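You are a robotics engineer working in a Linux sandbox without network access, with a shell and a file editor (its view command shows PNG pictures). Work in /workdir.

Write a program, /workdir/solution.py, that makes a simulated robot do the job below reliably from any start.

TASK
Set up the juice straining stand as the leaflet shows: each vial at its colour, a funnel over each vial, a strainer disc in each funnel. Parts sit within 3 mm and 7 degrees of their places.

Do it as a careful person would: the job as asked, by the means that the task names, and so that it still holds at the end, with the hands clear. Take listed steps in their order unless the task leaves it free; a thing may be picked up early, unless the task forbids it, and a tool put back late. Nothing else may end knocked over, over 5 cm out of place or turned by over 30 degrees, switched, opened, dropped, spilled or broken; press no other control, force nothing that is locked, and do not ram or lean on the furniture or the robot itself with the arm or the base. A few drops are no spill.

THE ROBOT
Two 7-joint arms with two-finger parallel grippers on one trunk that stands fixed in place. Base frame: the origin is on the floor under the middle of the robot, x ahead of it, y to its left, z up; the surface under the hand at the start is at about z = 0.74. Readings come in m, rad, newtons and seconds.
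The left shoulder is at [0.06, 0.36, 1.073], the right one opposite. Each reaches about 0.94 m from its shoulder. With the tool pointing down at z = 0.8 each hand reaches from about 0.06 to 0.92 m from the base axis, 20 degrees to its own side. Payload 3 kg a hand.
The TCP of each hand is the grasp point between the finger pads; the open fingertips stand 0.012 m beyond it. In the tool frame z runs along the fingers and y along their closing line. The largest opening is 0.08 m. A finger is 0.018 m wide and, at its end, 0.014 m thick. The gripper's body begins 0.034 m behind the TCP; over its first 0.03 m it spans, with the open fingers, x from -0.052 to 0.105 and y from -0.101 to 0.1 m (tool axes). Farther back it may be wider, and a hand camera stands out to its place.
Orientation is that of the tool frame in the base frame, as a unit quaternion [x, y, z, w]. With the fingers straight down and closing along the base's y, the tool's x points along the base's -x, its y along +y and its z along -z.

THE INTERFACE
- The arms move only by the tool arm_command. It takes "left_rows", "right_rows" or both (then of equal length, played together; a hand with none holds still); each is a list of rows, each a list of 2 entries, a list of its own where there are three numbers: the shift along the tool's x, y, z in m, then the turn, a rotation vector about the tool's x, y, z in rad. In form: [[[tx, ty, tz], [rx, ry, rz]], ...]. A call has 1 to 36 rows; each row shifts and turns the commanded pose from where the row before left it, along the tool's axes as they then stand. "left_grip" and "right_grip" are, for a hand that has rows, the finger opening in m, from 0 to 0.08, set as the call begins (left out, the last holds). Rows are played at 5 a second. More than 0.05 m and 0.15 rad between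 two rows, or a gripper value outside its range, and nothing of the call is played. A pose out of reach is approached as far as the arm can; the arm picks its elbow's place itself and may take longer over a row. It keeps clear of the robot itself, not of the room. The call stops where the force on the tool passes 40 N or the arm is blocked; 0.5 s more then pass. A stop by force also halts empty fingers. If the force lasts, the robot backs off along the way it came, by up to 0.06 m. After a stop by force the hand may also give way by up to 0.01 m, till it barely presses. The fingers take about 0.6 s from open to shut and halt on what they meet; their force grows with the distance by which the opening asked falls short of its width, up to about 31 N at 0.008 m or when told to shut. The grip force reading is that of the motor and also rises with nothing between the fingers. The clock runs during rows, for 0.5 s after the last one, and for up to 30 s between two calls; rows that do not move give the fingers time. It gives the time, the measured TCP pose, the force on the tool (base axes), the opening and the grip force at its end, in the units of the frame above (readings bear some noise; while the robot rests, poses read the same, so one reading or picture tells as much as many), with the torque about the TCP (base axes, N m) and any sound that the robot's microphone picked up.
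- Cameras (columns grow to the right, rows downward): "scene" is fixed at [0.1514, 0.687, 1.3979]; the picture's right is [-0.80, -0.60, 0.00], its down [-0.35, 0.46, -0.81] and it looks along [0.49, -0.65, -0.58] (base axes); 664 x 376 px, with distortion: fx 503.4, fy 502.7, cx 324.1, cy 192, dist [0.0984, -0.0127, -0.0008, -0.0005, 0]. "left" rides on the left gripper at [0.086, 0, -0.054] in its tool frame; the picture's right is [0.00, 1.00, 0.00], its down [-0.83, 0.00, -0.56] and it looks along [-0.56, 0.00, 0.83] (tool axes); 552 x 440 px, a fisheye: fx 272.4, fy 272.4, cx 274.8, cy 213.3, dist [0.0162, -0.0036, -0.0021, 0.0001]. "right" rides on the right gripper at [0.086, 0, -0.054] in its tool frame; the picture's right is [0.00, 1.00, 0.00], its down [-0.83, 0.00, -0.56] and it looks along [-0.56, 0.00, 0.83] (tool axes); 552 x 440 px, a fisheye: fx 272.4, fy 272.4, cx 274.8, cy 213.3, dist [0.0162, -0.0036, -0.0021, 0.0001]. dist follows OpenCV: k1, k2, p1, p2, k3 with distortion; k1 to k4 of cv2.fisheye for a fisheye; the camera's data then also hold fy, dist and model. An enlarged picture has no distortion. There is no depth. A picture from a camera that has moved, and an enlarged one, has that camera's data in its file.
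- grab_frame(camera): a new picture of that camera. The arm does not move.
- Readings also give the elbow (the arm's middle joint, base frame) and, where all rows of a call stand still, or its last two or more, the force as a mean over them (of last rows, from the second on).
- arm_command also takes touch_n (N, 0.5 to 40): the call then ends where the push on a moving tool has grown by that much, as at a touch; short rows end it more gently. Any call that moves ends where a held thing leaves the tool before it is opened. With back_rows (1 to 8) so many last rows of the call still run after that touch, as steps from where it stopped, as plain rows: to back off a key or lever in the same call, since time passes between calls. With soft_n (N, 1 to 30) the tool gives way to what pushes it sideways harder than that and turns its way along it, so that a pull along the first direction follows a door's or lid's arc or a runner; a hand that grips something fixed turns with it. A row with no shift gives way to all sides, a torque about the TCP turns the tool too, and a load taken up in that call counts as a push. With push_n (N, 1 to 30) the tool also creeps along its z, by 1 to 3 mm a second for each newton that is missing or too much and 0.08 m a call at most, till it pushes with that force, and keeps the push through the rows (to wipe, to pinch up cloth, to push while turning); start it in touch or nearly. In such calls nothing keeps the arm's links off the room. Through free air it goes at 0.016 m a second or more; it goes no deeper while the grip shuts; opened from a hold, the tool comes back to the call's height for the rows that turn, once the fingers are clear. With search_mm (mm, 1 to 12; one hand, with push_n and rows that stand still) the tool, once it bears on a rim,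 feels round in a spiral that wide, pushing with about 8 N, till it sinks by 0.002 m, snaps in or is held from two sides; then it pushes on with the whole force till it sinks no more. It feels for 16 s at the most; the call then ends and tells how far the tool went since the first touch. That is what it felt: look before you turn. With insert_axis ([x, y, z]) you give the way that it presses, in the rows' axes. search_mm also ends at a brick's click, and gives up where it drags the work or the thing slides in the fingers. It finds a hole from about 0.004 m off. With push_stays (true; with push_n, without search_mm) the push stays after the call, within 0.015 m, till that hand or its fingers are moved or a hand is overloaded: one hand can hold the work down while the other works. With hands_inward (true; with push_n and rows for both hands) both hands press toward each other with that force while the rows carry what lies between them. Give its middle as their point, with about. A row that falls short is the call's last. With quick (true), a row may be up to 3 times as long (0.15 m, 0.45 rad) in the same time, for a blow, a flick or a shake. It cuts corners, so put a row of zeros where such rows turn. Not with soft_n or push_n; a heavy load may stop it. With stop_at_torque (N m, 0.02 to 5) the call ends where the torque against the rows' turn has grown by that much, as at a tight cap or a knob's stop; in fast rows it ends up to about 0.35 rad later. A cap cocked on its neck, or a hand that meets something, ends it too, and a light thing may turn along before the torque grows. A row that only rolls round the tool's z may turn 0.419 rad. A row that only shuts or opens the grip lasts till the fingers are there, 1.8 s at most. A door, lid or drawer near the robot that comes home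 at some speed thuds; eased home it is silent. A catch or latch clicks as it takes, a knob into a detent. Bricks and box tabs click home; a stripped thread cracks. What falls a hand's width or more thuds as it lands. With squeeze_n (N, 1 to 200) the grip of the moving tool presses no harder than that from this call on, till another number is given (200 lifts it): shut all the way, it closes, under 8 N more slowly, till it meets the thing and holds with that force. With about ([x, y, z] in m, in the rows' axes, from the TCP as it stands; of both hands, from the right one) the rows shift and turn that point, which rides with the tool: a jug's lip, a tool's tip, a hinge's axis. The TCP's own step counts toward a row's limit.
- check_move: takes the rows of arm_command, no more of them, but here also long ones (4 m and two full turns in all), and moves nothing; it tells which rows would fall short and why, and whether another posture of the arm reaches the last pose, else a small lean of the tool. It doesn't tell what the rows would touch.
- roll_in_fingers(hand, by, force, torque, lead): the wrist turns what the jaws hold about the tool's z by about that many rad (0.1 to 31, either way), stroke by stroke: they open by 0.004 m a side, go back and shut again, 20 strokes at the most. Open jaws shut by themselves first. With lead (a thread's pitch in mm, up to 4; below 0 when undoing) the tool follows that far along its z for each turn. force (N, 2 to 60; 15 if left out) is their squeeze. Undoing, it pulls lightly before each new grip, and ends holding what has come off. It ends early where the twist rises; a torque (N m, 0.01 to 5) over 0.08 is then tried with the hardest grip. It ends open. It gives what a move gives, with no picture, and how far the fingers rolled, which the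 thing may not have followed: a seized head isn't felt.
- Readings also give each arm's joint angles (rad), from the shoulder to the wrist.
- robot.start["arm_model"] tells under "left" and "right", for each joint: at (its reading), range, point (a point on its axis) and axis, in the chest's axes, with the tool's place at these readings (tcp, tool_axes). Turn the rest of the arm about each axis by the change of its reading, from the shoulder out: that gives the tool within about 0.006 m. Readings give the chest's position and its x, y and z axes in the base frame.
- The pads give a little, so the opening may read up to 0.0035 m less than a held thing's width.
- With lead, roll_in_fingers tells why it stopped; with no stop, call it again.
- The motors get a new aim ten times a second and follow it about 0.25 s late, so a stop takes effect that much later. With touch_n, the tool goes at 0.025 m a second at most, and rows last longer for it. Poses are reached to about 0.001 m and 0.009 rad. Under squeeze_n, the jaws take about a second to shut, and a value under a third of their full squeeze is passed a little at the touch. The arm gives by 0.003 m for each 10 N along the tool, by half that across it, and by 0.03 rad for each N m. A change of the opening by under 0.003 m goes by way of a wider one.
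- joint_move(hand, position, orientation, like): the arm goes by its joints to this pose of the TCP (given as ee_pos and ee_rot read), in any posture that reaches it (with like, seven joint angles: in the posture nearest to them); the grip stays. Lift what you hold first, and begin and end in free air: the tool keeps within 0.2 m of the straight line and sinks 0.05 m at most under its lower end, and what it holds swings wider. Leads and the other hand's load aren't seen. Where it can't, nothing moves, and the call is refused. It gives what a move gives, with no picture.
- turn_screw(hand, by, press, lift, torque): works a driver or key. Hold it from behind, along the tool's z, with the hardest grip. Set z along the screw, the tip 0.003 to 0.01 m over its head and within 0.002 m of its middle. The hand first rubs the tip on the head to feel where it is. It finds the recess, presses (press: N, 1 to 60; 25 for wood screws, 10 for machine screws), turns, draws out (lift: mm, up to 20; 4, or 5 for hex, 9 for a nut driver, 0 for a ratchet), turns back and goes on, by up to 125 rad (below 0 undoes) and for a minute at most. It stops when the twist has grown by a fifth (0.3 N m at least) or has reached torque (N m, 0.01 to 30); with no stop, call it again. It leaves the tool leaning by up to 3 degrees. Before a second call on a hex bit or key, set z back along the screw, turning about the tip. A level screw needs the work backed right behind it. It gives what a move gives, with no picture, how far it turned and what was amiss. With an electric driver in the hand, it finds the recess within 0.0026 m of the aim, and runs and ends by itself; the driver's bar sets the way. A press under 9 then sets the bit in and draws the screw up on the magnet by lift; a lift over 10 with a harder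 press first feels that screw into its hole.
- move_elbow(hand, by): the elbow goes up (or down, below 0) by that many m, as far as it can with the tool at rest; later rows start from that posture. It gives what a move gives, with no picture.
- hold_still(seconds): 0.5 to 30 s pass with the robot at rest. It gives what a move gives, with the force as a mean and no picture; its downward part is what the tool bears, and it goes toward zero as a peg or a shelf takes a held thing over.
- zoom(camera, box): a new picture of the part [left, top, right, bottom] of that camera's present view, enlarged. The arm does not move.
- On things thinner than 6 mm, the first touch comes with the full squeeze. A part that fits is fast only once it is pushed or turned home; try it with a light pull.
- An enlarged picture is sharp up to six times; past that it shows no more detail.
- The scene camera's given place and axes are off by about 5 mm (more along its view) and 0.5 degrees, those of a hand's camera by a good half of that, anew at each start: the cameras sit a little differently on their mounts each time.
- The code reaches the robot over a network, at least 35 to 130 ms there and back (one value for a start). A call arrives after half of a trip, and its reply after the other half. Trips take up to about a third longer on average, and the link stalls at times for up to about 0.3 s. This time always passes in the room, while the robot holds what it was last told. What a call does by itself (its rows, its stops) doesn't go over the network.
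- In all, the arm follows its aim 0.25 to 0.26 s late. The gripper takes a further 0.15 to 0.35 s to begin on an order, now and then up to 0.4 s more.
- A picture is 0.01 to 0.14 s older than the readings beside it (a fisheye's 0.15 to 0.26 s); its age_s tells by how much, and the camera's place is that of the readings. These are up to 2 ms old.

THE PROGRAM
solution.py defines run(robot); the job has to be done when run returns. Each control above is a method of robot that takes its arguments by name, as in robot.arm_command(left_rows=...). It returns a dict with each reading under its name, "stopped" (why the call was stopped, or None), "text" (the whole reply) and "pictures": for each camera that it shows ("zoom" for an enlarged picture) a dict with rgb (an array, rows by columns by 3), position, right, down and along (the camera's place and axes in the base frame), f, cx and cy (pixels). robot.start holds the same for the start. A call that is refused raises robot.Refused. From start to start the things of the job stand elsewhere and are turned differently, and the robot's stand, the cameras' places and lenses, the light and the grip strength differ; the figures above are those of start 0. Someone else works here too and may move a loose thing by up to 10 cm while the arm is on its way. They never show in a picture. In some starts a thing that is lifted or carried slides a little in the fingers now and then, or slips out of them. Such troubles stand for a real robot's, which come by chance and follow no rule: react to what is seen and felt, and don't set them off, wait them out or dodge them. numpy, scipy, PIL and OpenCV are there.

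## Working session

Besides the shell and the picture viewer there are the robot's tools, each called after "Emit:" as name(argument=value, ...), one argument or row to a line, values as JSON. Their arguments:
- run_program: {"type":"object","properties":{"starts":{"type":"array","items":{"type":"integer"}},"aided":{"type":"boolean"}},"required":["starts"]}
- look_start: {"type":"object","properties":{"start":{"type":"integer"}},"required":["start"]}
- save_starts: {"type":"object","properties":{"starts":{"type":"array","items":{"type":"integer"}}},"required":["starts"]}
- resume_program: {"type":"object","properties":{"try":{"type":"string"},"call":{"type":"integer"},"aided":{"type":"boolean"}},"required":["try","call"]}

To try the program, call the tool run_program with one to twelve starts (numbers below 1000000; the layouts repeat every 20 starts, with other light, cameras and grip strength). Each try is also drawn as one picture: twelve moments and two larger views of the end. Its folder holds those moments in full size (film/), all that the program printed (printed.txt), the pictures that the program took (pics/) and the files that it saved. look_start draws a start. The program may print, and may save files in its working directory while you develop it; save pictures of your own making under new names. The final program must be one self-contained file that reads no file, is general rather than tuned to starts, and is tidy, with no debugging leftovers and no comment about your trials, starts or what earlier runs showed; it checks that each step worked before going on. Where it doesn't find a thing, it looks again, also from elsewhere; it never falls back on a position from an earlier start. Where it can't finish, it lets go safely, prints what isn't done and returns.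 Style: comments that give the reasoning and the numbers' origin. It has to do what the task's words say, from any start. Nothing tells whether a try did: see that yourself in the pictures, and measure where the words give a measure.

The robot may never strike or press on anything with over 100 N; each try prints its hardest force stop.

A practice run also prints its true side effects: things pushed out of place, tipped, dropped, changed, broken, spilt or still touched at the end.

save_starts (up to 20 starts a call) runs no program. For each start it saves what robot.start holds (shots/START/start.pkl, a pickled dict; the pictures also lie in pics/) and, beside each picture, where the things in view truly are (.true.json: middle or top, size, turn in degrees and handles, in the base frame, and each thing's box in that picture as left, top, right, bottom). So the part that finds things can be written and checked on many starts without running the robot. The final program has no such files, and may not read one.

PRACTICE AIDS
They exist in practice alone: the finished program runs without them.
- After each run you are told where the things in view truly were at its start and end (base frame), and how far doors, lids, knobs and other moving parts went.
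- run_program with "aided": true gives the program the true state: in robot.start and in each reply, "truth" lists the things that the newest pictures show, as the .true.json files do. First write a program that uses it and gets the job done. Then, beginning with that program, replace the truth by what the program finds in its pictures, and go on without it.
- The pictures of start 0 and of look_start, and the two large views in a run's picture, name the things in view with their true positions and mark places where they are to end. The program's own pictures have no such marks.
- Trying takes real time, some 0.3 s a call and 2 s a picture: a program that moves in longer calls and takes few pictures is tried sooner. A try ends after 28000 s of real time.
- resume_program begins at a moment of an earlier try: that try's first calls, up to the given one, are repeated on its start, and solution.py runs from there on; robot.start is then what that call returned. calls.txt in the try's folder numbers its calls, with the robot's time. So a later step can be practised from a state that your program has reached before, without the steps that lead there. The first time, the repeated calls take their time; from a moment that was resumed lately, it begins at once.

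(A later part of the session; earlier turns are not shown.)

```bash
cd /workdir; cat src/f_job.py
```

```text
# ---------------------------------------------------------------------------------------------
# The job

# The first views, as x and y from the base's middle, yaw and tilt; y and yaw are mirrored for
# the right hand. This close to the base the hand stays in front of the leaflet.
SURVEY = ((0, 0.16, -70, 10), (-0.06, 0.04, 0, 20), (-0.06, 0.36, 0, 25), (0.04, 0.38, 0, 0),
          (0.03, 0.25, 70, 10))


class Job:
    def __init__(self, robot):
        self.robot, self.bench = robot, Bench()
        self.arms = [Arm(robot, 'left'), Arm(robot, 'right')]
        self.arm = None  # the arm at work; the other one rests
        self.hold = None  # how it holds a part, while it does
        self.scene = None  # where the last part was handled
        self.failed = []  # tool poses at which a pick failed
        self.refuted = []  # guesses that a close look has ruled out

    def room(self):
        return Room(self.bench, self.bench.things, lenient=True)

    # Getting about with an empty hand

    def travel(self, arm, target):
        """Goes there over everything that may stand on the table; False if there is no way."""
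        room, hand = self.room(), hand_solid(arm.width)
        routed = room.gap(hand, target) >= ROOMY and room.route(
            arm, arm.joints, arm.tool, target, hand, floor=TABLE + 0.14)
        if routed:
            self.use(arm)
            if arm.can_follow(routed[0]):
                arm.follow(routed[0])
                return True
        return False

    def park(self):
        arm = self.arm
        if arm:
            rest = arm.rest(self.bench.wall)
            if not self.travel(arm, rest):
                # A move by the joints may sink by 0.05 m, and still has to pass over the parts.
                arm.follow(glide(arm.tool, pose(arm.tool[:3, :3], (*arm.tool[:2, 3], LOOKOUT + 0.05))))
                if not arm.take_posture(rest, arm.home):
                    raise Trouble(f'the {arm.name} arm finds no way to its rest')
            self.tidy_posture()
        self.arm = None

    def use(self, arm):
        if arm is not self.arm:
            self.park()
            self.arm = arm

    def tidy_posture(self):
        """The elbow drifts from move to move, and would in time reach the wall or a joint's stop."""
        arm = self.arm
        if arm and arm.better_posture() is not None:
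            clear = pose(arm.tool[:3, :3], (*arm.tool[:2, 3], LOOKOUT + 0.01))
            if arm.tool[2, 3] > LOOKOUT or self.travel(arm, clear):
                if (joints := arm.better_posture()) is not None:
                    arm.take_posture(arm.tool, joints)

    # Looking

    def survey(self):
        """Finds the base, takes views all round it and sets the cameras right on its outline."""
        bench = self.bench
        views = [View(self.robot.start['pictures'][arm.name], arm.mount, arm.width)
                 for arm in self.arms]
        lookouts = [(arm, x) for x in (0.45, 0.65) for arm in self.arms]
        while not (base := find_base(views, (0.25, -0.4), (0.95, 0.4))):  # all within reach
            if not lookouts:
                raise Trouble('the base is not to be seen')
            arm, x = lookouts.pop(0)
            arm.follow(glide(arm.tool, pose(tool_turn(0, 15), (x, 0.2 * arm.side, 1.06)), 0.04))
            views.append(arm.look())
        bench.base, bench.origin, (x, y, _) = base, base.middle, base.middle
        left, right = self.arms
        right.follow(glide(right.tool, right.rest(bench.wall), 0.04), OPEN)
        for arm in (left, right):
            self.use(arm)
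            for dx, dy, yaw, tilt in SURVEY:
                target = pose(tool_turn(arm.side * yaw, tilt),
                              (max(x + dx, 0.4), y + arm.side * dy, LOOKOUT))
                arm.follow(glide(arm.tool, target, 0.04), OPEN)
                views.append(arm.look())
            fit(base, STANDING, [view for view in views if view.mount is arm.mount],
                reaches=(8, 6, 4, 3, 2, 2), mount=arm.mount)
        bench.read_labels(views)
        return views

    def look_at(self, spot, count, heading=0.0):
        """Up to so many views of the spot: along the heading, against it, then from the sides."""
        views = []
        self.tidy_posture()
        for bearing in np.degrees(heading) + np.array([0, 180, 90, -90, 45, -45]):
            # From 0.24 m up the fingertips stay over all parts; 0.14 m aside shows their flanks.
            eye = spot + turn(np.radians(bearing) * UP) @ (-0.14, 0, 0.24)
            arms = sorted(self.arms, key=lambda arm: arm is not self.arm)
            # A hand that cannot face the spot has it in view with the camera straight down.
            for arm, (veer, tilt) in product(arms, ((0, 4), (50, 15), (-50, 15), (100, 34),
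                                                    (-100, 34))):
                rotation = tool_turn(bearing + veer, tilt)
                target = pose(rotation, eye - rotation @ CAMERA[:3, 3])
                if np.isfinite(strain(arm, target)) and self.travel(arm, target):
                    views.append(arm.look())
                    break
            if len(views) == count:
                break
        return views

    def examine(self, guess):
        """Looks at a guess from close by and from several sides; takes in what it finds there."""
        bench = self.bench
        views = self.look_at(guess.middle, 3, np.arctan2(guess.axis[1], guess.axis[0]))
        part, score = bench.identify(guess, views) if len(views) > 1 else (guess, 0)
        if score > FOUND:
            part.settle()
            bench.admit(part, views)
        if part not in bench.parts:
            self.refuted.append(guess)
        return views

    def find_parts(self, views):
        """Takes in what plainly stands upright, then examines the best guesses for the rest."""
        bench = self.bench
        bench.find_upright(views)
        for on_table in (True, False):
            # What fell is more likely near where it was handled: 0.1 m weighs like 0.02 of match.
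            ranked = sorted(bench.suspects(views, on_table), key=lambda pair: -pair[1] + (
                0 if self.scene is None else 0.2 * np.linalg.norm(pair[0].middle - self.scene)))
            refuted = len(self.refuted)
            for guess, score in ranked:
                new = all(np.linalg.norm(guess.middle - other.middle) > 0.025
                          for other in self.refuted + bench.parts)
                if (new and score > THERE and guess.shape in bench.lacking()
                        and len(self.refuted) < refuted + 3):
                    views += self.examine(guess)

    def take_stock(self, views):
        """Looks where the last part was handled and, while things are lacking, ever more widely."""
        bench, self.refuted = self.bench, []
        tour = [bench.base.middle + (dx, dy, 0) for dy in (-0.38, 0, 0.38) for dx in (-0.06, 0.16)]
        first = [] if self.scene is None else [np.r_[self.scene[:2], TABLE + 0.02]]
        tour.sort(key=lambda place: sum(np.linalg.norm(place - spot) for spot in first))
        for places, count in ((first, 3), (tour[:2], 2), (tour[2:], 2)):
            for place in places:
                views += self.look_at(place, count)
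            if views:
                bench.find_fixtures(views)
                bench.review(views, 0.4)
                self.find_parts(views)
                if bench.complete():
                    if self.scene is None:
                        bench.at_first = Search(views, [copy(thing) for thing in bench.things])
                    return

    def inspect(self):
        """Looks along the whole stand and checks that every part is still in its place.

        With all the base in view, this also tells to 0.2 mm how the bar and funnels stand to it.
        """
        bench = self.bench
        views = [view for y in (-0.09, 0.09)
                 for view in self.look_at(apply(bench.base.at, np.array([0, y, 0.04])), 1)]
        bench.refit(bench.base, views)
        gone = bench.review(views, 0.4)
        if gone:
            self.scene = gone[0].middle
            raise Trouble(f'a {gone[0].shape.name} is not where it was')
        for part in bench.placed(BAR) + bench.placed(FUNNEL):
            bench.refit(part, views)
            part.base_at = np.linalg.inv(part.at) @ bench.base.at

    # Handling one part

    def choose(self, tasks):
        """The best plan that the robot agrees to, or None. An arm it keeps refusing is left out."""
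        self.tidy_posture()
        arms = list(self.arms)
        while arms:
            refused = []
            for plan in islice(plans(self.bench, arms, tasks, self.failed), 8):
                self.use(plan.arm)
                if plan.arm.can_follow(plan.path):
                    return plan
                refused.append(plan.arm)
            if len(refused) < 8:
                break
            arms.remove(max(arms, key=refused.count))
        return None

    def reach(self, arm, part, approach, opening, planned):
        """Takes a last look at the part, then lowers the fingers to the planned pose beside it."""
        self.scene, before = part.middle, Thing(part.shape, part.at)
        arm.follow(approach, opening)
        gone = self.bench.review([arm.look()], 0.3)
        if gone or np.linalg.norm(part.middle - before.middle) > 0.006:
            self.scene = gone[0].middle if gone else self.scene
            raise Trouble(f'a {(gone or [part])[0].shape.name} is not where it was')
        target = part.at @ np.linalg.inv(before.at) @ planned
        self.failed.append(target)  # till it has worked
        arm.follow(glide(arm.tool, withdrawn(target, 0.035)))
        arm.feel(target, 0.005, 6)
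        self.bench.forget(part)  # from here on it may have moved
        if not arm.is_at(target, 0.005, 0.05):
            raise Trouble(f'the fingers met something on their way down to the {part.shape.name}')
        return target

    def push(self, part):
        """Pushes a part to where the hand has room, and finds it again. False if there is no way."""
        self.tidy_posture()
        for arm, approach, start, end in islice(pushes(self.bench, self.arms, part, self.failed), 12):
            self.use(arm)
            if arm.can_follow(approach + glide(approach[-1], start) + glide(start, end)):
                stroke = (end - start)[:3, 3]
                start = self.reach(arm, part, approach, 0, start)
                arm.feel(shifted(start, stroke), 0.004, 6)  # the bar, the heaviest, weighs 2.4 N
                self.scene = part.middle + (arm.tool - start)[:3, 3]
                arm.follow(glide(arm.tool, shifted(arm.tool, -0.004 * unit(stroke))))
                self.let_go()
                self.take_stock([])
                return True
        return False

    def pick(self, plan):
        arm, hold = plan.arm, plan.hold
        target = self.reach(arm, hold.part, plan.approach, hold.opening, plan.pick)
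        arm.grip(0)
        # The pads centre the part between them; along them it stays where it stood.
        offset = into(arm.tool, target[:3, 3]) * [1, 0, 1]
        hold.local = hold.local @ pose(position=-offset)
        self.hold = hold
        self.check_grip()
        if plan.draw.any():
            arm.follow(glide(arm.tool, shifted(arm.tool, plan.draw), 0.004))
        self.failed.pop()

    def holding(self):
        """The pads give by up to 3.5 mm, so the opening reads that much less than the part."""
        return self.hold is not None and -0.0045 < self.arm.width - self.hold.width < 0.003

    def check_grip(self):
        if not self.holding():
            raise Trouble(f'the fingers do not hold the {self.hold.part.shape.name}')

    def way_to(self, seat):
        arm, hold, room = self.arm, self.hold, self.room()
        return hold.carry(room, arm, arm.joints, arm.tool, seat, hold.deliveries(room, seat))

    def carry(self, seat):
        path = self.way_to(seat)
        if not path:
            raise Trouble(f'there is no free way for the {self.hold.part.shape.name}')
        try:
            self.arm.follow(path)
        finally:
            self.scene = self.arm.tool[:3, 3]
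        self.check_grip()

    def measure_held(self, view):
        """Where the part is in the fingers. It may have slid along the pads or swung between them.

        Seen along its axis a part looks much the same after a swing, so the likelier pose wins:
        a slide of 0.01 m or a swing of 10 degrees has to earn 0.05 of match.
        """
        hold, axes = self.hold, view.tool[:3, :3]
        before, tried = Thing(hold.part.shape, view.tool @ np.linalg.inv(hold.local)), []
        likely = product(np.outer((0, 0.008, -0.008, 0.016), -axes[2]), (0, -9, 9))  # by its weight
        others = product(product((-0.007, 0, 0.007), [0], (-0.008, 0, 0.008, 0.016, 0.024)),
                         range(-36, 37, 9))
        for slips in (likely, others):
            for slide, swing in slips:
                rotation = turn([0, np.radians(swing), 0])
                slip = pose(rotation, slide + PAD_MIDDLE * (UP - rotation[:, 2]))
                for play in (0.2,) if swing else (0.2, 0.001):
                    guess = Thing(before.shape, view.tool @ slip @ np.linalg.inv(hold.local))
                    fit(guess, freedom((0.004, 0.0004, 0.006), (0.015, play, 0.015), axes), [view],
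                        reaches=(12, 8, 5, 3, 2, 2))
                    score = match(guess, [view])[0]
                    tried.append((score - 5 * np.linalg.norm(guess.middle - before.middle)
                                  - 0.3 * angle_between(guess.at, before.at), score, guess))
            _, score, best = max(tried, key=lambda entry: entry[0])
            if score > 0.55:
                break
        if score < 0.3:
            raise Trouble(f'the {hold.part.shape.name} is not to be seen in the fingers')
        hold.part.at, hold.local = best.at, np.linalg.inv(best.at) @ view.tool

    def aim(self, seat):
        """Looks at the held part and its seat in one picture, so that the camera's errors cancel.

        Returns the tool pose, in the terms of the arm's readings, that puts the part in the seat.
        """
        arm, part, bench = self.arm, self.hold.part, self.bench
        view = arm.look()
        if seat.bearer.shape is FUNNEL:  # its rim could pass for the disc's
            part.at = view.tool @ np.linalg.inv(self.hold.local)
            bench.refit(seat.bearer, [view], [part])
            self.measure_held(view.ignoring(seat.bearer))
        else:
            self.measure_held(view)
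        if bench.refit(seat.bearer, [view], [part]) is False:
            self.scene = seat.at[:3, 3]
            raise Trouble(f'the {seat.bearer.shape.name} is not where it was')
        return seat.straighten(part) @ np.linalg.inv(part.at) @ arm.tool

    def insert(self, seat, target):
        """Lowers the part by touch. True if it comes to rest at the seat's depth."""
        arm, play = self.arm, 0.002 if seat.depth else 0.005  # the table has no rim to catch on

        def high():
            self.check_grip()
            return arm.tool[2, 3] - target[2, 3] > play

        above, below = shifted(target, (seat.depth + 2 * play) * UP), shifted(target, -2 * play * UP)
        arm.feel(above, 0.004, 4)
        if not arm.is_at(above, 0.004, 0.05):
            return False
        arm.settle(above)
        # The arm stops 0.25 s late; rows of 1.5 mm keep that to 2 mm, or some 6 N. A part that
        # rubs on the wall of its hole needs the firmer push; one on the rim needs the search.
        for force in (3, 6):
            if high():
                arm.feel(below, 0.0015, force)
        if high() and seat.depth and seat.shape is not BAR:
            arm.command([STILL] * 5, push_n=6, search_mm=3, insert_axis=(-arm.tool[2, :3]).tolist())
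        return not high() and arm.tool[2, 3] > target[2, 3] - play and arm.is_at(target, 0.006, 0.1)

    def centre(self, seat):
        """Shifts a seated part over its hole in the base, or each seat's 1 mm of play would add up.

        The height of a seated part is known, so one picture tells its place to about 0.6 mm.
        """
        arm, part, bench = self.arm, self.hold.part, self.bench
        view = arm.look()
        bench.refit(seat.bearer, [view])
        if bench.refit(part, [view]):
            base = seat.bearer.at @ seat.bearer.base_at  # the base itself is mostly hidden
            x, y, _ = into(base, part.middle)
            aside = min(np.r_[VIAL_HOLES, PILLAR_HOLES] - y, key=abs)
            offset = base[:3, :2] @ np.clip((-x, aside), -0.002, 0.002)
            arm.settle(shifted(arm.tool, offset + 0.0007 * UP))  # just off its seat, to slide freely

    def place(self, seat):
        arm, hold, bench = self.arm, self.hold, self.bench
        self.carry(seat)
        for _ in range(5):
            target = self.aim(seat)
            hover = shifted(target, (seat.depth + HOVER) * UP)
            roomy = self.room().gap(hand_solid(hold.opening), target) > TIGHT
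            if not roomy or not arm.is_at(hover, 0.02, 0.1):  # the part has slipped by much
                self.carry(seat)
            elif self.insert(seat, target):
                break
            else:
                arm.follow(glide(arm.tool, shifted(arm.tool, (hover - arm.tool)[2, 3] * UP), 0.008))
        else:
            raise Trouble(f'the {hold.part.shape.name} does not go into its place')
        part = hold.part
        part.at = target @ np.linalg.inv(hold.local)
        part.at = seat.straighten(part)
        bench.parts.append(part)
        bench.note_seat(part)
        if part.bearer:
            self.centre(seat)
        self.let_go()
        views = [arm.look()]
        if part.shape is VIAL and openness(part, views, bench.without(part)) < 0.1:
            views += self.look_at(part.middle, 2)  # a slanted hand does not see into it
        bench.refit(seat.bearer, views)
        there = bench.refit(part, views)
        tell_ends(part, views, bench.without(part))
        if there is False or part.bearer and not seat.holds(part):
            bench.forget(part)
            raise Trouble(f'the {part.shape.name} did not stay in its place')

    def let_go(self):
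        """Opens the fingers a little and draws the hand up."""
        arm = self.arm
        if self.hold:
            arm.grip(min(OPEN, max(arm.width, self.hold.width) + 2 * FINGER_GAP))
        self.hold = None
        if arm.tool[2, 3] < LOOKOUT - 0.02:
            arm.follow(glide(arm.tool, withdrawn(arm.tool, 0.045), 0.012))

    def move(self, tasks):
        """Carries out one of the tasks. False if there is no plan for any."""
        plan = self.choose(tasks) if tasks else None
        if plan:
            self.pick(plan)
            self.place(plan.seat)
        return plan is not None

    # The order of work

    def set_aside(self, part):
        """Moves the part to where it can go on from: upright, or else laid down in a better way."""
        bench = self.bench
        if can_be_picked(Room(bench, bench.without(part)), self.arms, part):
            for lying in (False, True) if part.lean > LYING and part.shape.leans else (False,):
                seats = stepping_stones(bench, self.arms, part, lying)
                while some := list(islice(seats, 8)):  # it takes long to work them all out
                    if self.move([(part, seat) for seat in some]):
                        return True
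        return False

    def clear_the_way(self, step):
        """Moves aside a part of a later step that the stand would hem in; False if there is none."""
        bench = self.bench
        for shape in STEPS[STEPS.index(step) + 1:]:
            for part in bench.loose(shape):
                if bench.base.distance(part.cloud).min() < 0.11 and not part.vetted:
                    part.vetted, later = True, bench.as_built_up_to(part)
                    plan = next(plans(later, self.arms, [(part, later.seats(shape)[0])], tries=30),
                                None)
                    if (not plan or plan.gap < 0.006) and self.set_aside(part):
                        return True
        return False

    def advance(self, step):
        """Puts one part of this step in its place, or moves one to where that will be possible."""
        bench = self.bench
        loose = bench.loose(step)
        # Lying parts need a slanted hand at the stand, so they go first, while there is room.
        for parts in ([part for part in loose if part.lean > LYING],
                      [part for part in loose if part.lean <= LYING]):
            if self.move(bench.tasks(parts)) or any(map(self.set_aside, parts)):
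                return
        if not any(map(self.push, loose)):
            raise Trouble(f'there is no way to get a {step.name} to its place')

    def free_hand(self):
        """Sets down what the hand still holds, if need be right where it is, and lets go."""
        arm, hold = self.arm, self.hold
        arm.read(self.robot.hold_still(seconds=1))  # what fell comes to rest meanwhile
        if self.holding() and not hold.stuck:
            part, hold.stuck = hold.part, True  # should this fail as well, there is no third try
            part.at = arm.tool @ np.linalg.inv(hold.local)
            for lying in (False, True) if part.shape.leans else (False,):
                if seat := next(filter(self.way_to, self.bench.spare_seats(part, lying)), None):
                    self.place(seat)
                    return
        if hold and arm.width > 0.003:
            arm.feel(pose(arm.tool[:3, :3], (*arm.tool[:2, 3], TABLE + 0.012)), 0.003, 3)
        self.let_go()

    def undone(self):
        return [shape for shape in STEPS if len(self.bench.placed(shape)) < NEEDED[shape]]

    def work(self):
        bench = self.bench
        views, unsure, begun, setbacks, most = self.survey(), True, STEPS[0], 0, 0
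        for _ in range(80):  # 18 parts, and ample room for second tries
            try:
                if unsure:
                    self.free_hand()
                    self.take_stock(views if self.scene is None else [])
                    unsure = False
                if (placed := sum(len(bench.placed(shape)) for shape in STEPS)) > most:
                    setbacks, most = 0, placed
                step = next(iter(self.undone()), None)
                if step is not begun:
                    self.inspect()
                    begun = step
                if step is None:
                    return
                if not bench.loose(step):
                    raise Trouble(f'a {step.name} is not to be found')
                if not self.clear_the_way(step):
                    self.advance(step)
            except (Trouble, self.robot.Refused) as trouble:
                unsure, setbacks = True, setbacks + 1
                if setbacks == 12:  # since the stand last grew
                    raise
                print(f'Taking stock: {trouble}.')
        raise Trouble('the work does not get on')

    def finish(self):
        if self.hold:
            self.hold.stuck = True
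            self.free_hand()
        self.park()


def run(robot):
    job = Job(robot)
    for stage in (job.work, job.finish):
        try:
            stage()
        except (Trouble, robot.Refused) as trouble:
            print(f'Stopped: {trouble}.')
    for shape in job.undone():
        print(f'Not done: {NEEDED[shape] - len(job.bench.placed(shape))} x {shape.name}.')
    if not job.undone():
        print('The stand is set up.')
```

```bash
cd /workdir; cat src/e_plan.py
```

```text
# ---------------------------------------------------------------------------------------------
# Planning

FINGER_GAP = 0.006  # between each open finger and the part: twice the arm's and the camera's error
TIGHT, ROOMY = 0.003, 0.012  # the least distance to other things at a grip, and on the way
SAG = 0.008  # more room under a carried part, which may slide down in the fingers
HOVER = ROOMY + SAG + 0.001  # from so far above the rim of its seat a part is aimed
LOOKOUT = TABLE + 0.21  # at this height the hand passes over all parts
LYING = np.radians(12)  # a part that leans less is straightened by the closing pads
TILTS = (0, 10, -10, 20, -20, 30, -30, 38, -38, 45, -45, 52, -52, 60, -60)
STEEPEST = 68  # degrees of tilt; beyond that the wrist comes down to the things on the table


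class Room:
    """Tells how far a hand, an arm or a carried part stays from all the rest.

    A plan under way has to survive new measurements, so then it is lenient: it adds 2 mm to
    every distance and lets the joints come nearer to their stops.
    """

    def __init__(self, bench, things, lenient=False):
        self.bench, self.things = bench, things
        self.slack, self.margin = (0.002, 0.06) if lenient else (0.0, 0.15)
        self.clouds, self.wall = [thing.cloud for thing in things], bench.wall
        self.lows = np.array([cloud.min(0) for cloud in self.clouds]) - ROOMY
        self.highs = np.array([cloud.max(0) for cloud in self.clouds]) + ROOMY

    def gap(self, solid, at, floor=TABLE + 0.001):
        """The distance to the nearest thing, or ROOMY if that is more; 0 if under the floor."""
        corners = apply(at, solid.corners)
        low, high = corners.min(0), corners.max(0)
        if low[2] + self.slack < floor:
            return 0.0
        gap = low[1] - self.wall - 0.008
        for i in np.flatnonzero(((self.lows < high) & (self.highs > low)).all(1)):
            local = into(at, self.clouds[i])
            local = local[(np.abs(local - solid.ball) < solid.extent + ROOMY).all(1)]
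            if len(local):
                gap = min(gap, solid.distance(local).min())
                if isinstance(self.things[i].shape, Plate):  # its points lie further apart
                    gap = min(gap, self.things[i].distance(corners).min())
            if gap < -0.002:
                break
        return min(ROOMY, gap + self.slack)

    def cost(self, hand, tool):
        """Small for a roomy pose with the fingers straight down; endless if it is too tight."""
        tilt = np.degrees(np.arccos(np.clip(-tool[2, 2], -1, 1)))
        gap = self.gap(hand, tool) if tilt < STEEPEST else 0
        return 3 * ((ROOMY - gap) / (ROOMY - TIGHT)) ** 2 + (tilt / 45) ** 2 if gap > TIGHT else np.inf

    def admits(self, arm, joints, path):
        """The joint angles at the end of the path if the arm can follow it freely, else None."""
        foreseen = arm.foresee(joints, path, self.margin)
        if foreseen:
            joints, limbs = foreseen
            gap = min(limbs[..., 1].min() - self.wall - ROOMY, limbs[..., 2].min() - TABLE,
                      *(thing.distance(limbs).min() for thing in self.things))
            elbow_gaps = limbs[:, 0, 1] - self.wall
            if (gap + 4 * self.slack > arm.LIMB_RADIUS
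                    and elbow_gaps.min() + 4 * self.slack > min(arm.ELBOW_RADIUS, elbow_gaps[0])):
                return joints
        return None

    def route(self, arm, joints, start, end, hand, load=None, floor=TABLE + ROOMY):
        """A path that rises, crosses as low as is roomy and sinks, with the joints at its end.

        From or to a pose high up it crosses on a slope, as the reach is shorter up there. Far
        out the hand cannot turn, so then it may have to draw back 0.12 m for that.
        load: a carried part's shape and its pose in the tool frame.
        """
        solids = [(hand, np.eye(4), 0)] + ([(*load, SAG)] if load else [])
        backs = [0.12 * (arm.stretch(tool) > 0.65) * unit((arm.points[0] - tool[:3, 3]) * [1, 1, 0])
                 for tool in (start, end)]
        for draw_back, long_way in product((False, True)[:1 + np.any(backs)], (False, True)):
            for rise in (0, 0.015, 0.03, 0.045, 0.06, 0.08, 0.11, 0.15, 0.2):
                height = min(max(start[2, 3], end[2, 3]), LOOKOUT) + rise
                a, b = (shifted(tool, max(0, height - tool[2, 3]) * UP) for tool in (start, end))
                near_a, near_b = map(shifted, (a, b), draw_back * np.array(backs))
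                # A repeated pose is a still row, which keeps the arm from cutting the corner.
                across = glide(a, near_a) + glide(near_a, near_b, long_way=long_way) + glide(near_b, b)
                if all(self.gap(solid, shifted(tool @ local, -sag * UP), floor) >= ROOMY
                       for tool in across for solid, local, sag in solids):
                    up, down = glide(start, a), glide(b, end)
                    path = up + across + down
                    least = min(TIGHT, self.gap(hand, start) - 0.001)  # it may start in a tight spot
                    if (all(self.gap(hand, tool) > least for tool in up)
                            and all(self.gap(hand, tool) > TIGHT for tool in down)):
                        arrived = self.admits(arm, joints, path)
                        if arrived is not None:
                            return path, arrived
                    break
        return None


def cheapest(options, count):
    """So many of the options, which are tuples that begin with a cost, if that is finite."""
    return sorted((option for option in options if np.isfinite(option[0])),
                  key=lambda option: option[0])[:count]


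def swing_between(a, b):
    """The angle between the closing lines of a tool pose and of one or many others."""
    return abs(np.angle((b[..., 0, 1] + 1j * b[..., 1, 1]) / complex(*a[:2, 1])))


class Hold:
    """A way to hold a part: the tool's pose in the part's frame, and the part's width there."""

    def __init__(self, part, local, width):
        self.part, self.local, self.width = part, local, width
        self.opening = min(OPEN, width + 2 * FINGER_GAP)
        self.stuck = False  # whether the part has failed to go to a spare seat as well

    def fits(self):
        """Whether the open hand goes round the part without touching it."""
        return hand_solid(self.opening).distance(into(self.local, self.part.shape.cloud)).min() > TIGHT

    def least_tilt(self, seat):
        """Of the hand with the part in this seat, in degrees."""
        slant, lean = np.arccos(np.clip([-self.local[2, 2], seat.local[2, 2]], -1, 1))
        return np.degrees(abs(slant - lean))

    def deliveries(self, room, seat):
        """The tool poses with the part in this seat that are not too tight, with their costs."""
        hand = hand_solid(self.opening)
        tools = [at @ self.local for at in spins(self.part.shape, seat.at)]
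        return [(cost, tool) for tool in tools if np.isfinite(cost := room.cost(hand, tool))]

    def carry(self, room, arm, joints, start, seat, deliveries):
        """The path from start to a pose above the seat, by the best delivery that works, or None."""
        hand, load = hand_solid(self.width), (self.part.shape, np.linalg.inv(self.local))
        for _, place in cheapest([(cost + 0.2 * swing_between(start, tool) + strain(arm, tool), tool)
                                  for cost, tool in deliveries], 8):
            hover = shifted(place, (seat.depth + HOVER) * UP)
            routed = room.route(arm, joints, start, hover, hand, load)
            if routed and room.admits(arm, routed[1], glide(hover, place)) is not None:
                return routed[0]
        return None


def strain(arm, tool):
    """A cost for working with the arm nearly straight (0.72 m) or nearly folded (0.21 m), or so
    far across to the other side that it comes near the trunk."""
    stretch, across = arm.stretch(tool), -arm.side * tool[1, 3]
    if not 0.225 < stretch < 0.716 or across > 0.33:
        return np.inf
    return (max(0, stretch - 0.64, 0.29 - stretch) / 0.05) ** 2 + (max(0, across - 0.15) / 0.1) ** 2


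def resemblance(tool, others):
    return sum(distance(tool, other) < 0.02 and angle_between(tool, other) < 0.4 for other in others)


def holds_of(part):
    """Yields a hold's cost, the least that a pick adds to it, the hold and its picks."""
    shape, lean = part.shape, np.degrees(part.lean)
    if isinstance(shape, Plate):
        groups, lifts = [(0, 0, [frame]) for frame in spins(shape, part.at)], (0, 0.004)
    elif np.sin(part.lean) < np.sin(LYING):  # upright or upside down
        groups, lifts = [(0, 180 * round(lean / 180), spins(shape, part.at))], (0,)
    else:  # only a nearly level closing line gets a finger to each side
        lifts = (0, 0.004, 0.008)
        level = turn(np.arctan2(part.axis[1], part.axis[0]) * UP) @ turn([0, part.lean, 0])
        groups = [(abs(roll) / 12, side, [pose(level @ turn(np.radians(spin + roll) * UP),
                                               part.at[:3, 3])])
                  for spin, side in ((0, lean), (180, -lean)) for roll in (0, 10, -10, 20, -20)]
    for rank, (spot, width) in enumerate(shape.grips):
        hand = hand_solid(Hold(part, None, width).opening)
        for (cost, side, frames), tilt in product(groups, TILTS):
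            rotation = tool_turn(90 if isinstance(shape, Plate) else 0, tilt - side)
            local = pose(rotation, spot - PAD_MIDDLE * rotation[:, 2])
            # Near the table the pads go as far above their place as keeps the hand off it.
            least = max(0, TABLE + 0.0015 - apply(frames[0] @ local, hand.corners)[:, 2].min())
            for lift in [least + extra for extra in lifts if least + extra < 0.0085]:
                picks = [shifted(frame @ local, lift * UP) for frame in frames]
                hold = Hold(part, np.linalg.inv(frames[0]) @ picks[0], width)
                yield cost + 0.25 * rank + lift / 0.004, (tilt / 45) ** 2, hold, picks


class Plan:
    """How one arm takes one part to one seat."""

    LOOK = 0.05  # above the pick, the camera has the part and its neighbours in clear view

    def __init__(self, arm, hold, pick, seat, deliveries, cost):
        self.arm, self.hold, self.pick, self.seat = arm, hold, pick, seat
        self.deliveries, self.cost = deliveries, cost
        self.approach = self.path = self.draw = self.gap = None

    def works(self, room):
        """Works out the paths and tells whether they are all free."""
        arm, part, hand = self.arm, self.hold.part, hand_solid(self.hold.opening)
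        above = withdrawn(self.pick, self.LOOK)
        down = glide(above, self.pick, 0.01)
        self.gap = min(room.gap(hand, tool) for tool in down)
        whole = Room(room.bench, room.things + [part])
        if self.gap <= TIGHT or any(whole.gap(hand, tool) <= TIGHT for tool in down):
            return False
        routed = whole.route(arm, arm.joints, arm.tool, above, hand)
        self.draw = self.way_out(room)
        if not routed or self.draw is None:
            return False
        drawn = shifted(self.pick, self.draw)
        down += glide(self.pick, drawn)
        joints = room.admits(arm, routed[1], down)
        carry = joints is not None and self.hold.carry(room, arm, joints, drawn, self.seat,
                                                       self.deliveries)
        if carry:
            self.approach, self.path = routed[0], routed[0] + down + carry
        return bool(carry)

    def way_out(self, room):
        """How the part has to be drawn out from under or between things before it can rise."""
        part, hand = self.hold.part, hand_solid(self.hold.width)
        if np.sin(part.lean) < np.sin(LYING):  # it may stand in a hole, so only what is overhead counts
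            overhead = np.vstack(room.clouds)
            overhead = overhead[overhead[:, 2] > part.cloud[:, 2].max()]
            covered = any(np.any(part.distance(overhead - rise * UP) < 0)
                          for rise in np.arange(0.01, 0.06, 0.01))
            return None if covered else np.zeros(3)
        near = [thing for thing in room.things if thing.distance(part.cloud).min() < 0.06]

        def gaps(offsets):
            points = np.vstack([part.cloud + offset for offset in offsets])
            return np.array([thing.distance(points).min() for thing in near])

        allowed = np.minimum(gaps([0]), 0.001) - 0.0005  # it may touch what it leans on already
        ways = [turn(np.radians(veer) * UP) @ unit(part.axis * [1, 1, 0])
                for veer in (0, 45, -45, 90, -90, 180)] + [part.axis * np.sign(part.axis[2])]
        for length, way, rise in product((0, 0.006, 0.012, 0.024, 0.036), ways, (0.002, 0.008)):
            draw = length * way + rise * UP
            if (np.all(gaps(np.linspace(0, 1, 7)[:, None] * draw) > allowed)
                    and np.all(gaps(draw + np.arange(0, 0.05, 0.004)[:, None] * UP) > 0.002)
                    and room.gap(hand, shifted(self.pick, draw)) > TIGHT):
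                return draw
        return None


def plans(bench, arms, tasks, failed=(), tries=120, budget=np.inf):
    """Yields workable plans for any of the tasks, which are pairs of part and seat, best first.

    A pick costs more for each of the failed ones that it resembles.
    """
    rooms = {part: Room(bench, bench.without(part)) for part, _ in tasks}
    holds = [(cost + seat.cost + least + (tilt / 45) ** 2, cost + seat.cost, hold, picks, seat)
             for part in rooms for cost, least, hold, picks in holds_of(part)
             for seat in (seat for other, seat in tasks if other is part)
             if (tilt := hold.least_tilt(seat)) < STEEPEST]
    holds = sorted((entry for entry in holds if entry[0] < budget), key=lambda entry: entry[0])
    waiting, known = [], {}
    for i, (_, cost, hold, picks, seat) in enumerate(holds):
        room, hand = rooms[hold.part], hand_solid(hold.opening)
        if hold not in known:
            known[hold] = [(extra + 2 * resemblance(pick, failed), pick) for pick in picks
                           if np.isfinite(extra := room.cost(hand, pick))]
        picks, key = known[hold] and hold.fits() and known[hold], (seat, hold.local.round(4).tobytes())
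        if picks and key not in known:
            known[key] = hold.deliveries(room, seat)
        if picks and known[key]:
            tools = np.array([tool for _, tool in known[key]])
            for arm in arms:
                there = np.array([extra + strain(arm, tool) for extra, tool in known[key]])
                for extra, pick in picks:
                    travel = 0.1 * swing_between(pick, arm.tool) + 0.8 * distance(arm.tool, pick)
                    total = (cost + extra + strain(arm, pick) + travel
                             + min(there + 0.2 * swing_between(pick, tools)))
                    if np.isfinite(total):
                        waiting.append(Plan(arm, hold, pick, seat, known[key], total))
        # A plan is tried once no hold that is still to come can give a better one.
        bound = holds[i + 1][0] if i + 1 < len(holds) else np.inf
        waiting.sort(key=lambda plan: -plan.cost)
        while waiting and waiting[-1].cost <= bound and tries:
            plan, tries = waiting.pop(), tries - 1
            if plan.works(rooms[plan.hold.part]):
                yield plan
        if not tries:
            return


def can_be_picked(room, arms, part):
    """A quick test, which leaves out the ways there and back."""
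    return any(np.isfinite(min(strain(arm, pick) for arm in arms))
               and room.gap(hand_solid(hold.opening), pick) > TIGHT and hold.fits()
               for _, _, hold, picks in holds_of(part) for pick in picks)


def stepping_stones(bench, arms, part, lying):
    """Yields spare seats from which the part can go on: to its place or, if it lies, upright."""
    others = [other for other in bench.parts if other is not part]
    for seat in bench.spare_seats(part, lying):
        ghost = copy(part)
        ghost.at = seat.at
        later = bench.as_built_up_to(ghost, others)
        tasks = later.tasks([ghost])
        for spare in later.spare_seats(ghost)[:3] if lying else ():
            spare.cost = 2.0  # one more move
            tasks.append((ghost, spare))
        if onward := next(plans(later, arms, tasks, tries=8, budget=6), None):
            seat.cost = onward.cost
            yield seat


def hindrance(room, arms, part):
    """By how far the part's good grips are out of easy reach, plus 0.02 m if the hand lacks room."""
    picks = [(max(0, min(abs(arm.stretch(pick) - 0.47) for arm in arms) - 0.215), hold, pick)
             for cost, _, hold, picks in holds_of(part) if cost < 1.2 and hold.fits()
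             for pick in picks]
    least = min((excess for excess, _, _ in picks), default=0) + 0.02
    for excess, hold, pick in picks:
        if excess < least and room.gap(hand_solid(hold.opening), pick) > 2 * TIGHT:
            least = excess
    return least


def push_lengths(room, arms, part, way):
    """Useful lengths of a push this way, each with the hindrance that is left after it.

    The part may stop short, so what is left 0.02 m earlier counts half. A round part turns and
    rolls, so only a cylinder is pushed far, along its axis; a push that promises nothing may help.
    """
    (low, high), cloud = room.bench.area, part.cloud
    low, high = np.minimum(low + 0.03, cloud.min(0)[:2]), np.maximum(high - 0.03, cloud.max(0)[:2])
    allowed = [min(thing.distance(cloud).min(), 0) - 0.002 for thing in room.things]
    left, lengths = [hindrance(room, arms, part)] * 2, []
    to_beat = left[0] - 0.002
    straight = part.shape is BAR or part.shape in (VIAL, PILLAR) and abs(way @ part.axis) > 0.95
    for length in np.arange(1, 26 if straight else 9) / 100:
        moved = cloud + length * way
        if (np.any(moved[:, :2] < low - 0.001) or np.any(moved[:, :2] > high + 0.001) or any(
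                thing.distance(moved).min() < gap for thing, gap in zip(room.things, allowed))):
            break
        left.append(hindrance(room, arms, Thing(part.shape, shifted(part.at, length * way))))
        remains = (left[-1] + left[-3]) / 2
        if remains < to_beat or length == 0.03 and part.shape is not BAR:
            lengths.append((length, remains))
            to_beat = min(to_beat, remains - 0.002)
        if length >= 0.03 and not remains:
            break
    return lengths


def push_starts(part, heading):
    """Yields a cost and a pose of the closed hand, 5 mm behind the part and low on it."""
    hand, cloud, (way, across, _) = hand_solid(0), part.cloud, turn(heading * UP).T
    middle = (cloud.min(0) + cloud.max(0)) / 2
    for veer, tilt, rise, aside in product(range(0, 360, 15), (0, 12, -12, 22, -22, 35, 50),
                                           (0, 0.007, 0.014, 0.021), (0, -0.01, 0.01)):
        tool = pose(tool_turn(np.degrees(heading) + veer, tilt))
        height = cloud[:, 2].min() + 0.003 + rise - apply(tool, hand.corners)[:, 2].min()
        tool[:3, 3] = *(middle + aside * across - 0.008 * tool[:3, 2])[:2], height
        if height + 0.012 * tool[2, 2] < middle[2] + 0.003:  # or the tips would ride over it
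            back = 0.25
            while back > 0 and (gap := hand.distance(into(tool, cloud + back * way)).min()) > 0.005:
                back -= gap - 0.004
            if back > 0:  # a flat side of the fingers pushes straightest
                cost = 100 * (rise + abs(aside)) + 3 * np.sin(np.radians(2 * veer)) ** 2
                yield cost, shifted(tool, -back * way)


def pushes(bench, arms, part, failed):
    """Yields ways to push a part to where it is easier to pick up: arm, approach, start and end.

    It goes straight only if pushed at its middle, along or across its length; other pushes cost more.
    """
    room, whole, hand = Room(bench, bench.without(part)), Room(bench, bench.things), hand_solid(0)
    along, options = np.angle(complex(*part.at[:2, 1 if isinstance(part.shape, Plate) else 2])), []
    for hour in range(12):
        heading = along + hour * np.pi / 6
        way = turn(heading * UP)[:, 0]
        lengths, starts = push_lengths(room, arms, part, way), []
        for cost, start in push_starts(part, heading) if lengths else ():
            cost += room.cost(hand, start) + 3 * resemblance(start, failed) + 2 * (hour % 3 > 0)
            starts += [(cost + strain(arm, start) / 2 + distance(arm.tool, start), arm, start)
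                       for arm in arms]
        for (cost, arm, start), (length, left) in product(cheapest(starts, 40), lengths):
            end = shifted(start, (length + 0.005) * way)
            cost += (room.cost(hand, end) + strain(arm, end)) / 2 + 10 * length + 250 * left
            options.append((cost, arm, start, end))
    for _, arm, start, end in cheapest(options, 200):
        above = shifted(start, Plan.LOOK * UP)
        down = glide(above, start, 0.01)
        stroke = glide(start, end, 0.01) + glide(end, shifted(end, Plan.LOOK * UP), 0.01)
        if (all(whole.gap(hand, tool) > TIGHT for tool in down)
                and all(room.gap(hand, tool) > TIGHT for tool in stroke)):
            routed = whole.route(arm, arm.joints, arm.tool, above, hand)
            if routed and room.admits(arm, routed[1], down + stroke) is not None:
                yield arm, routed[0], start, end
```

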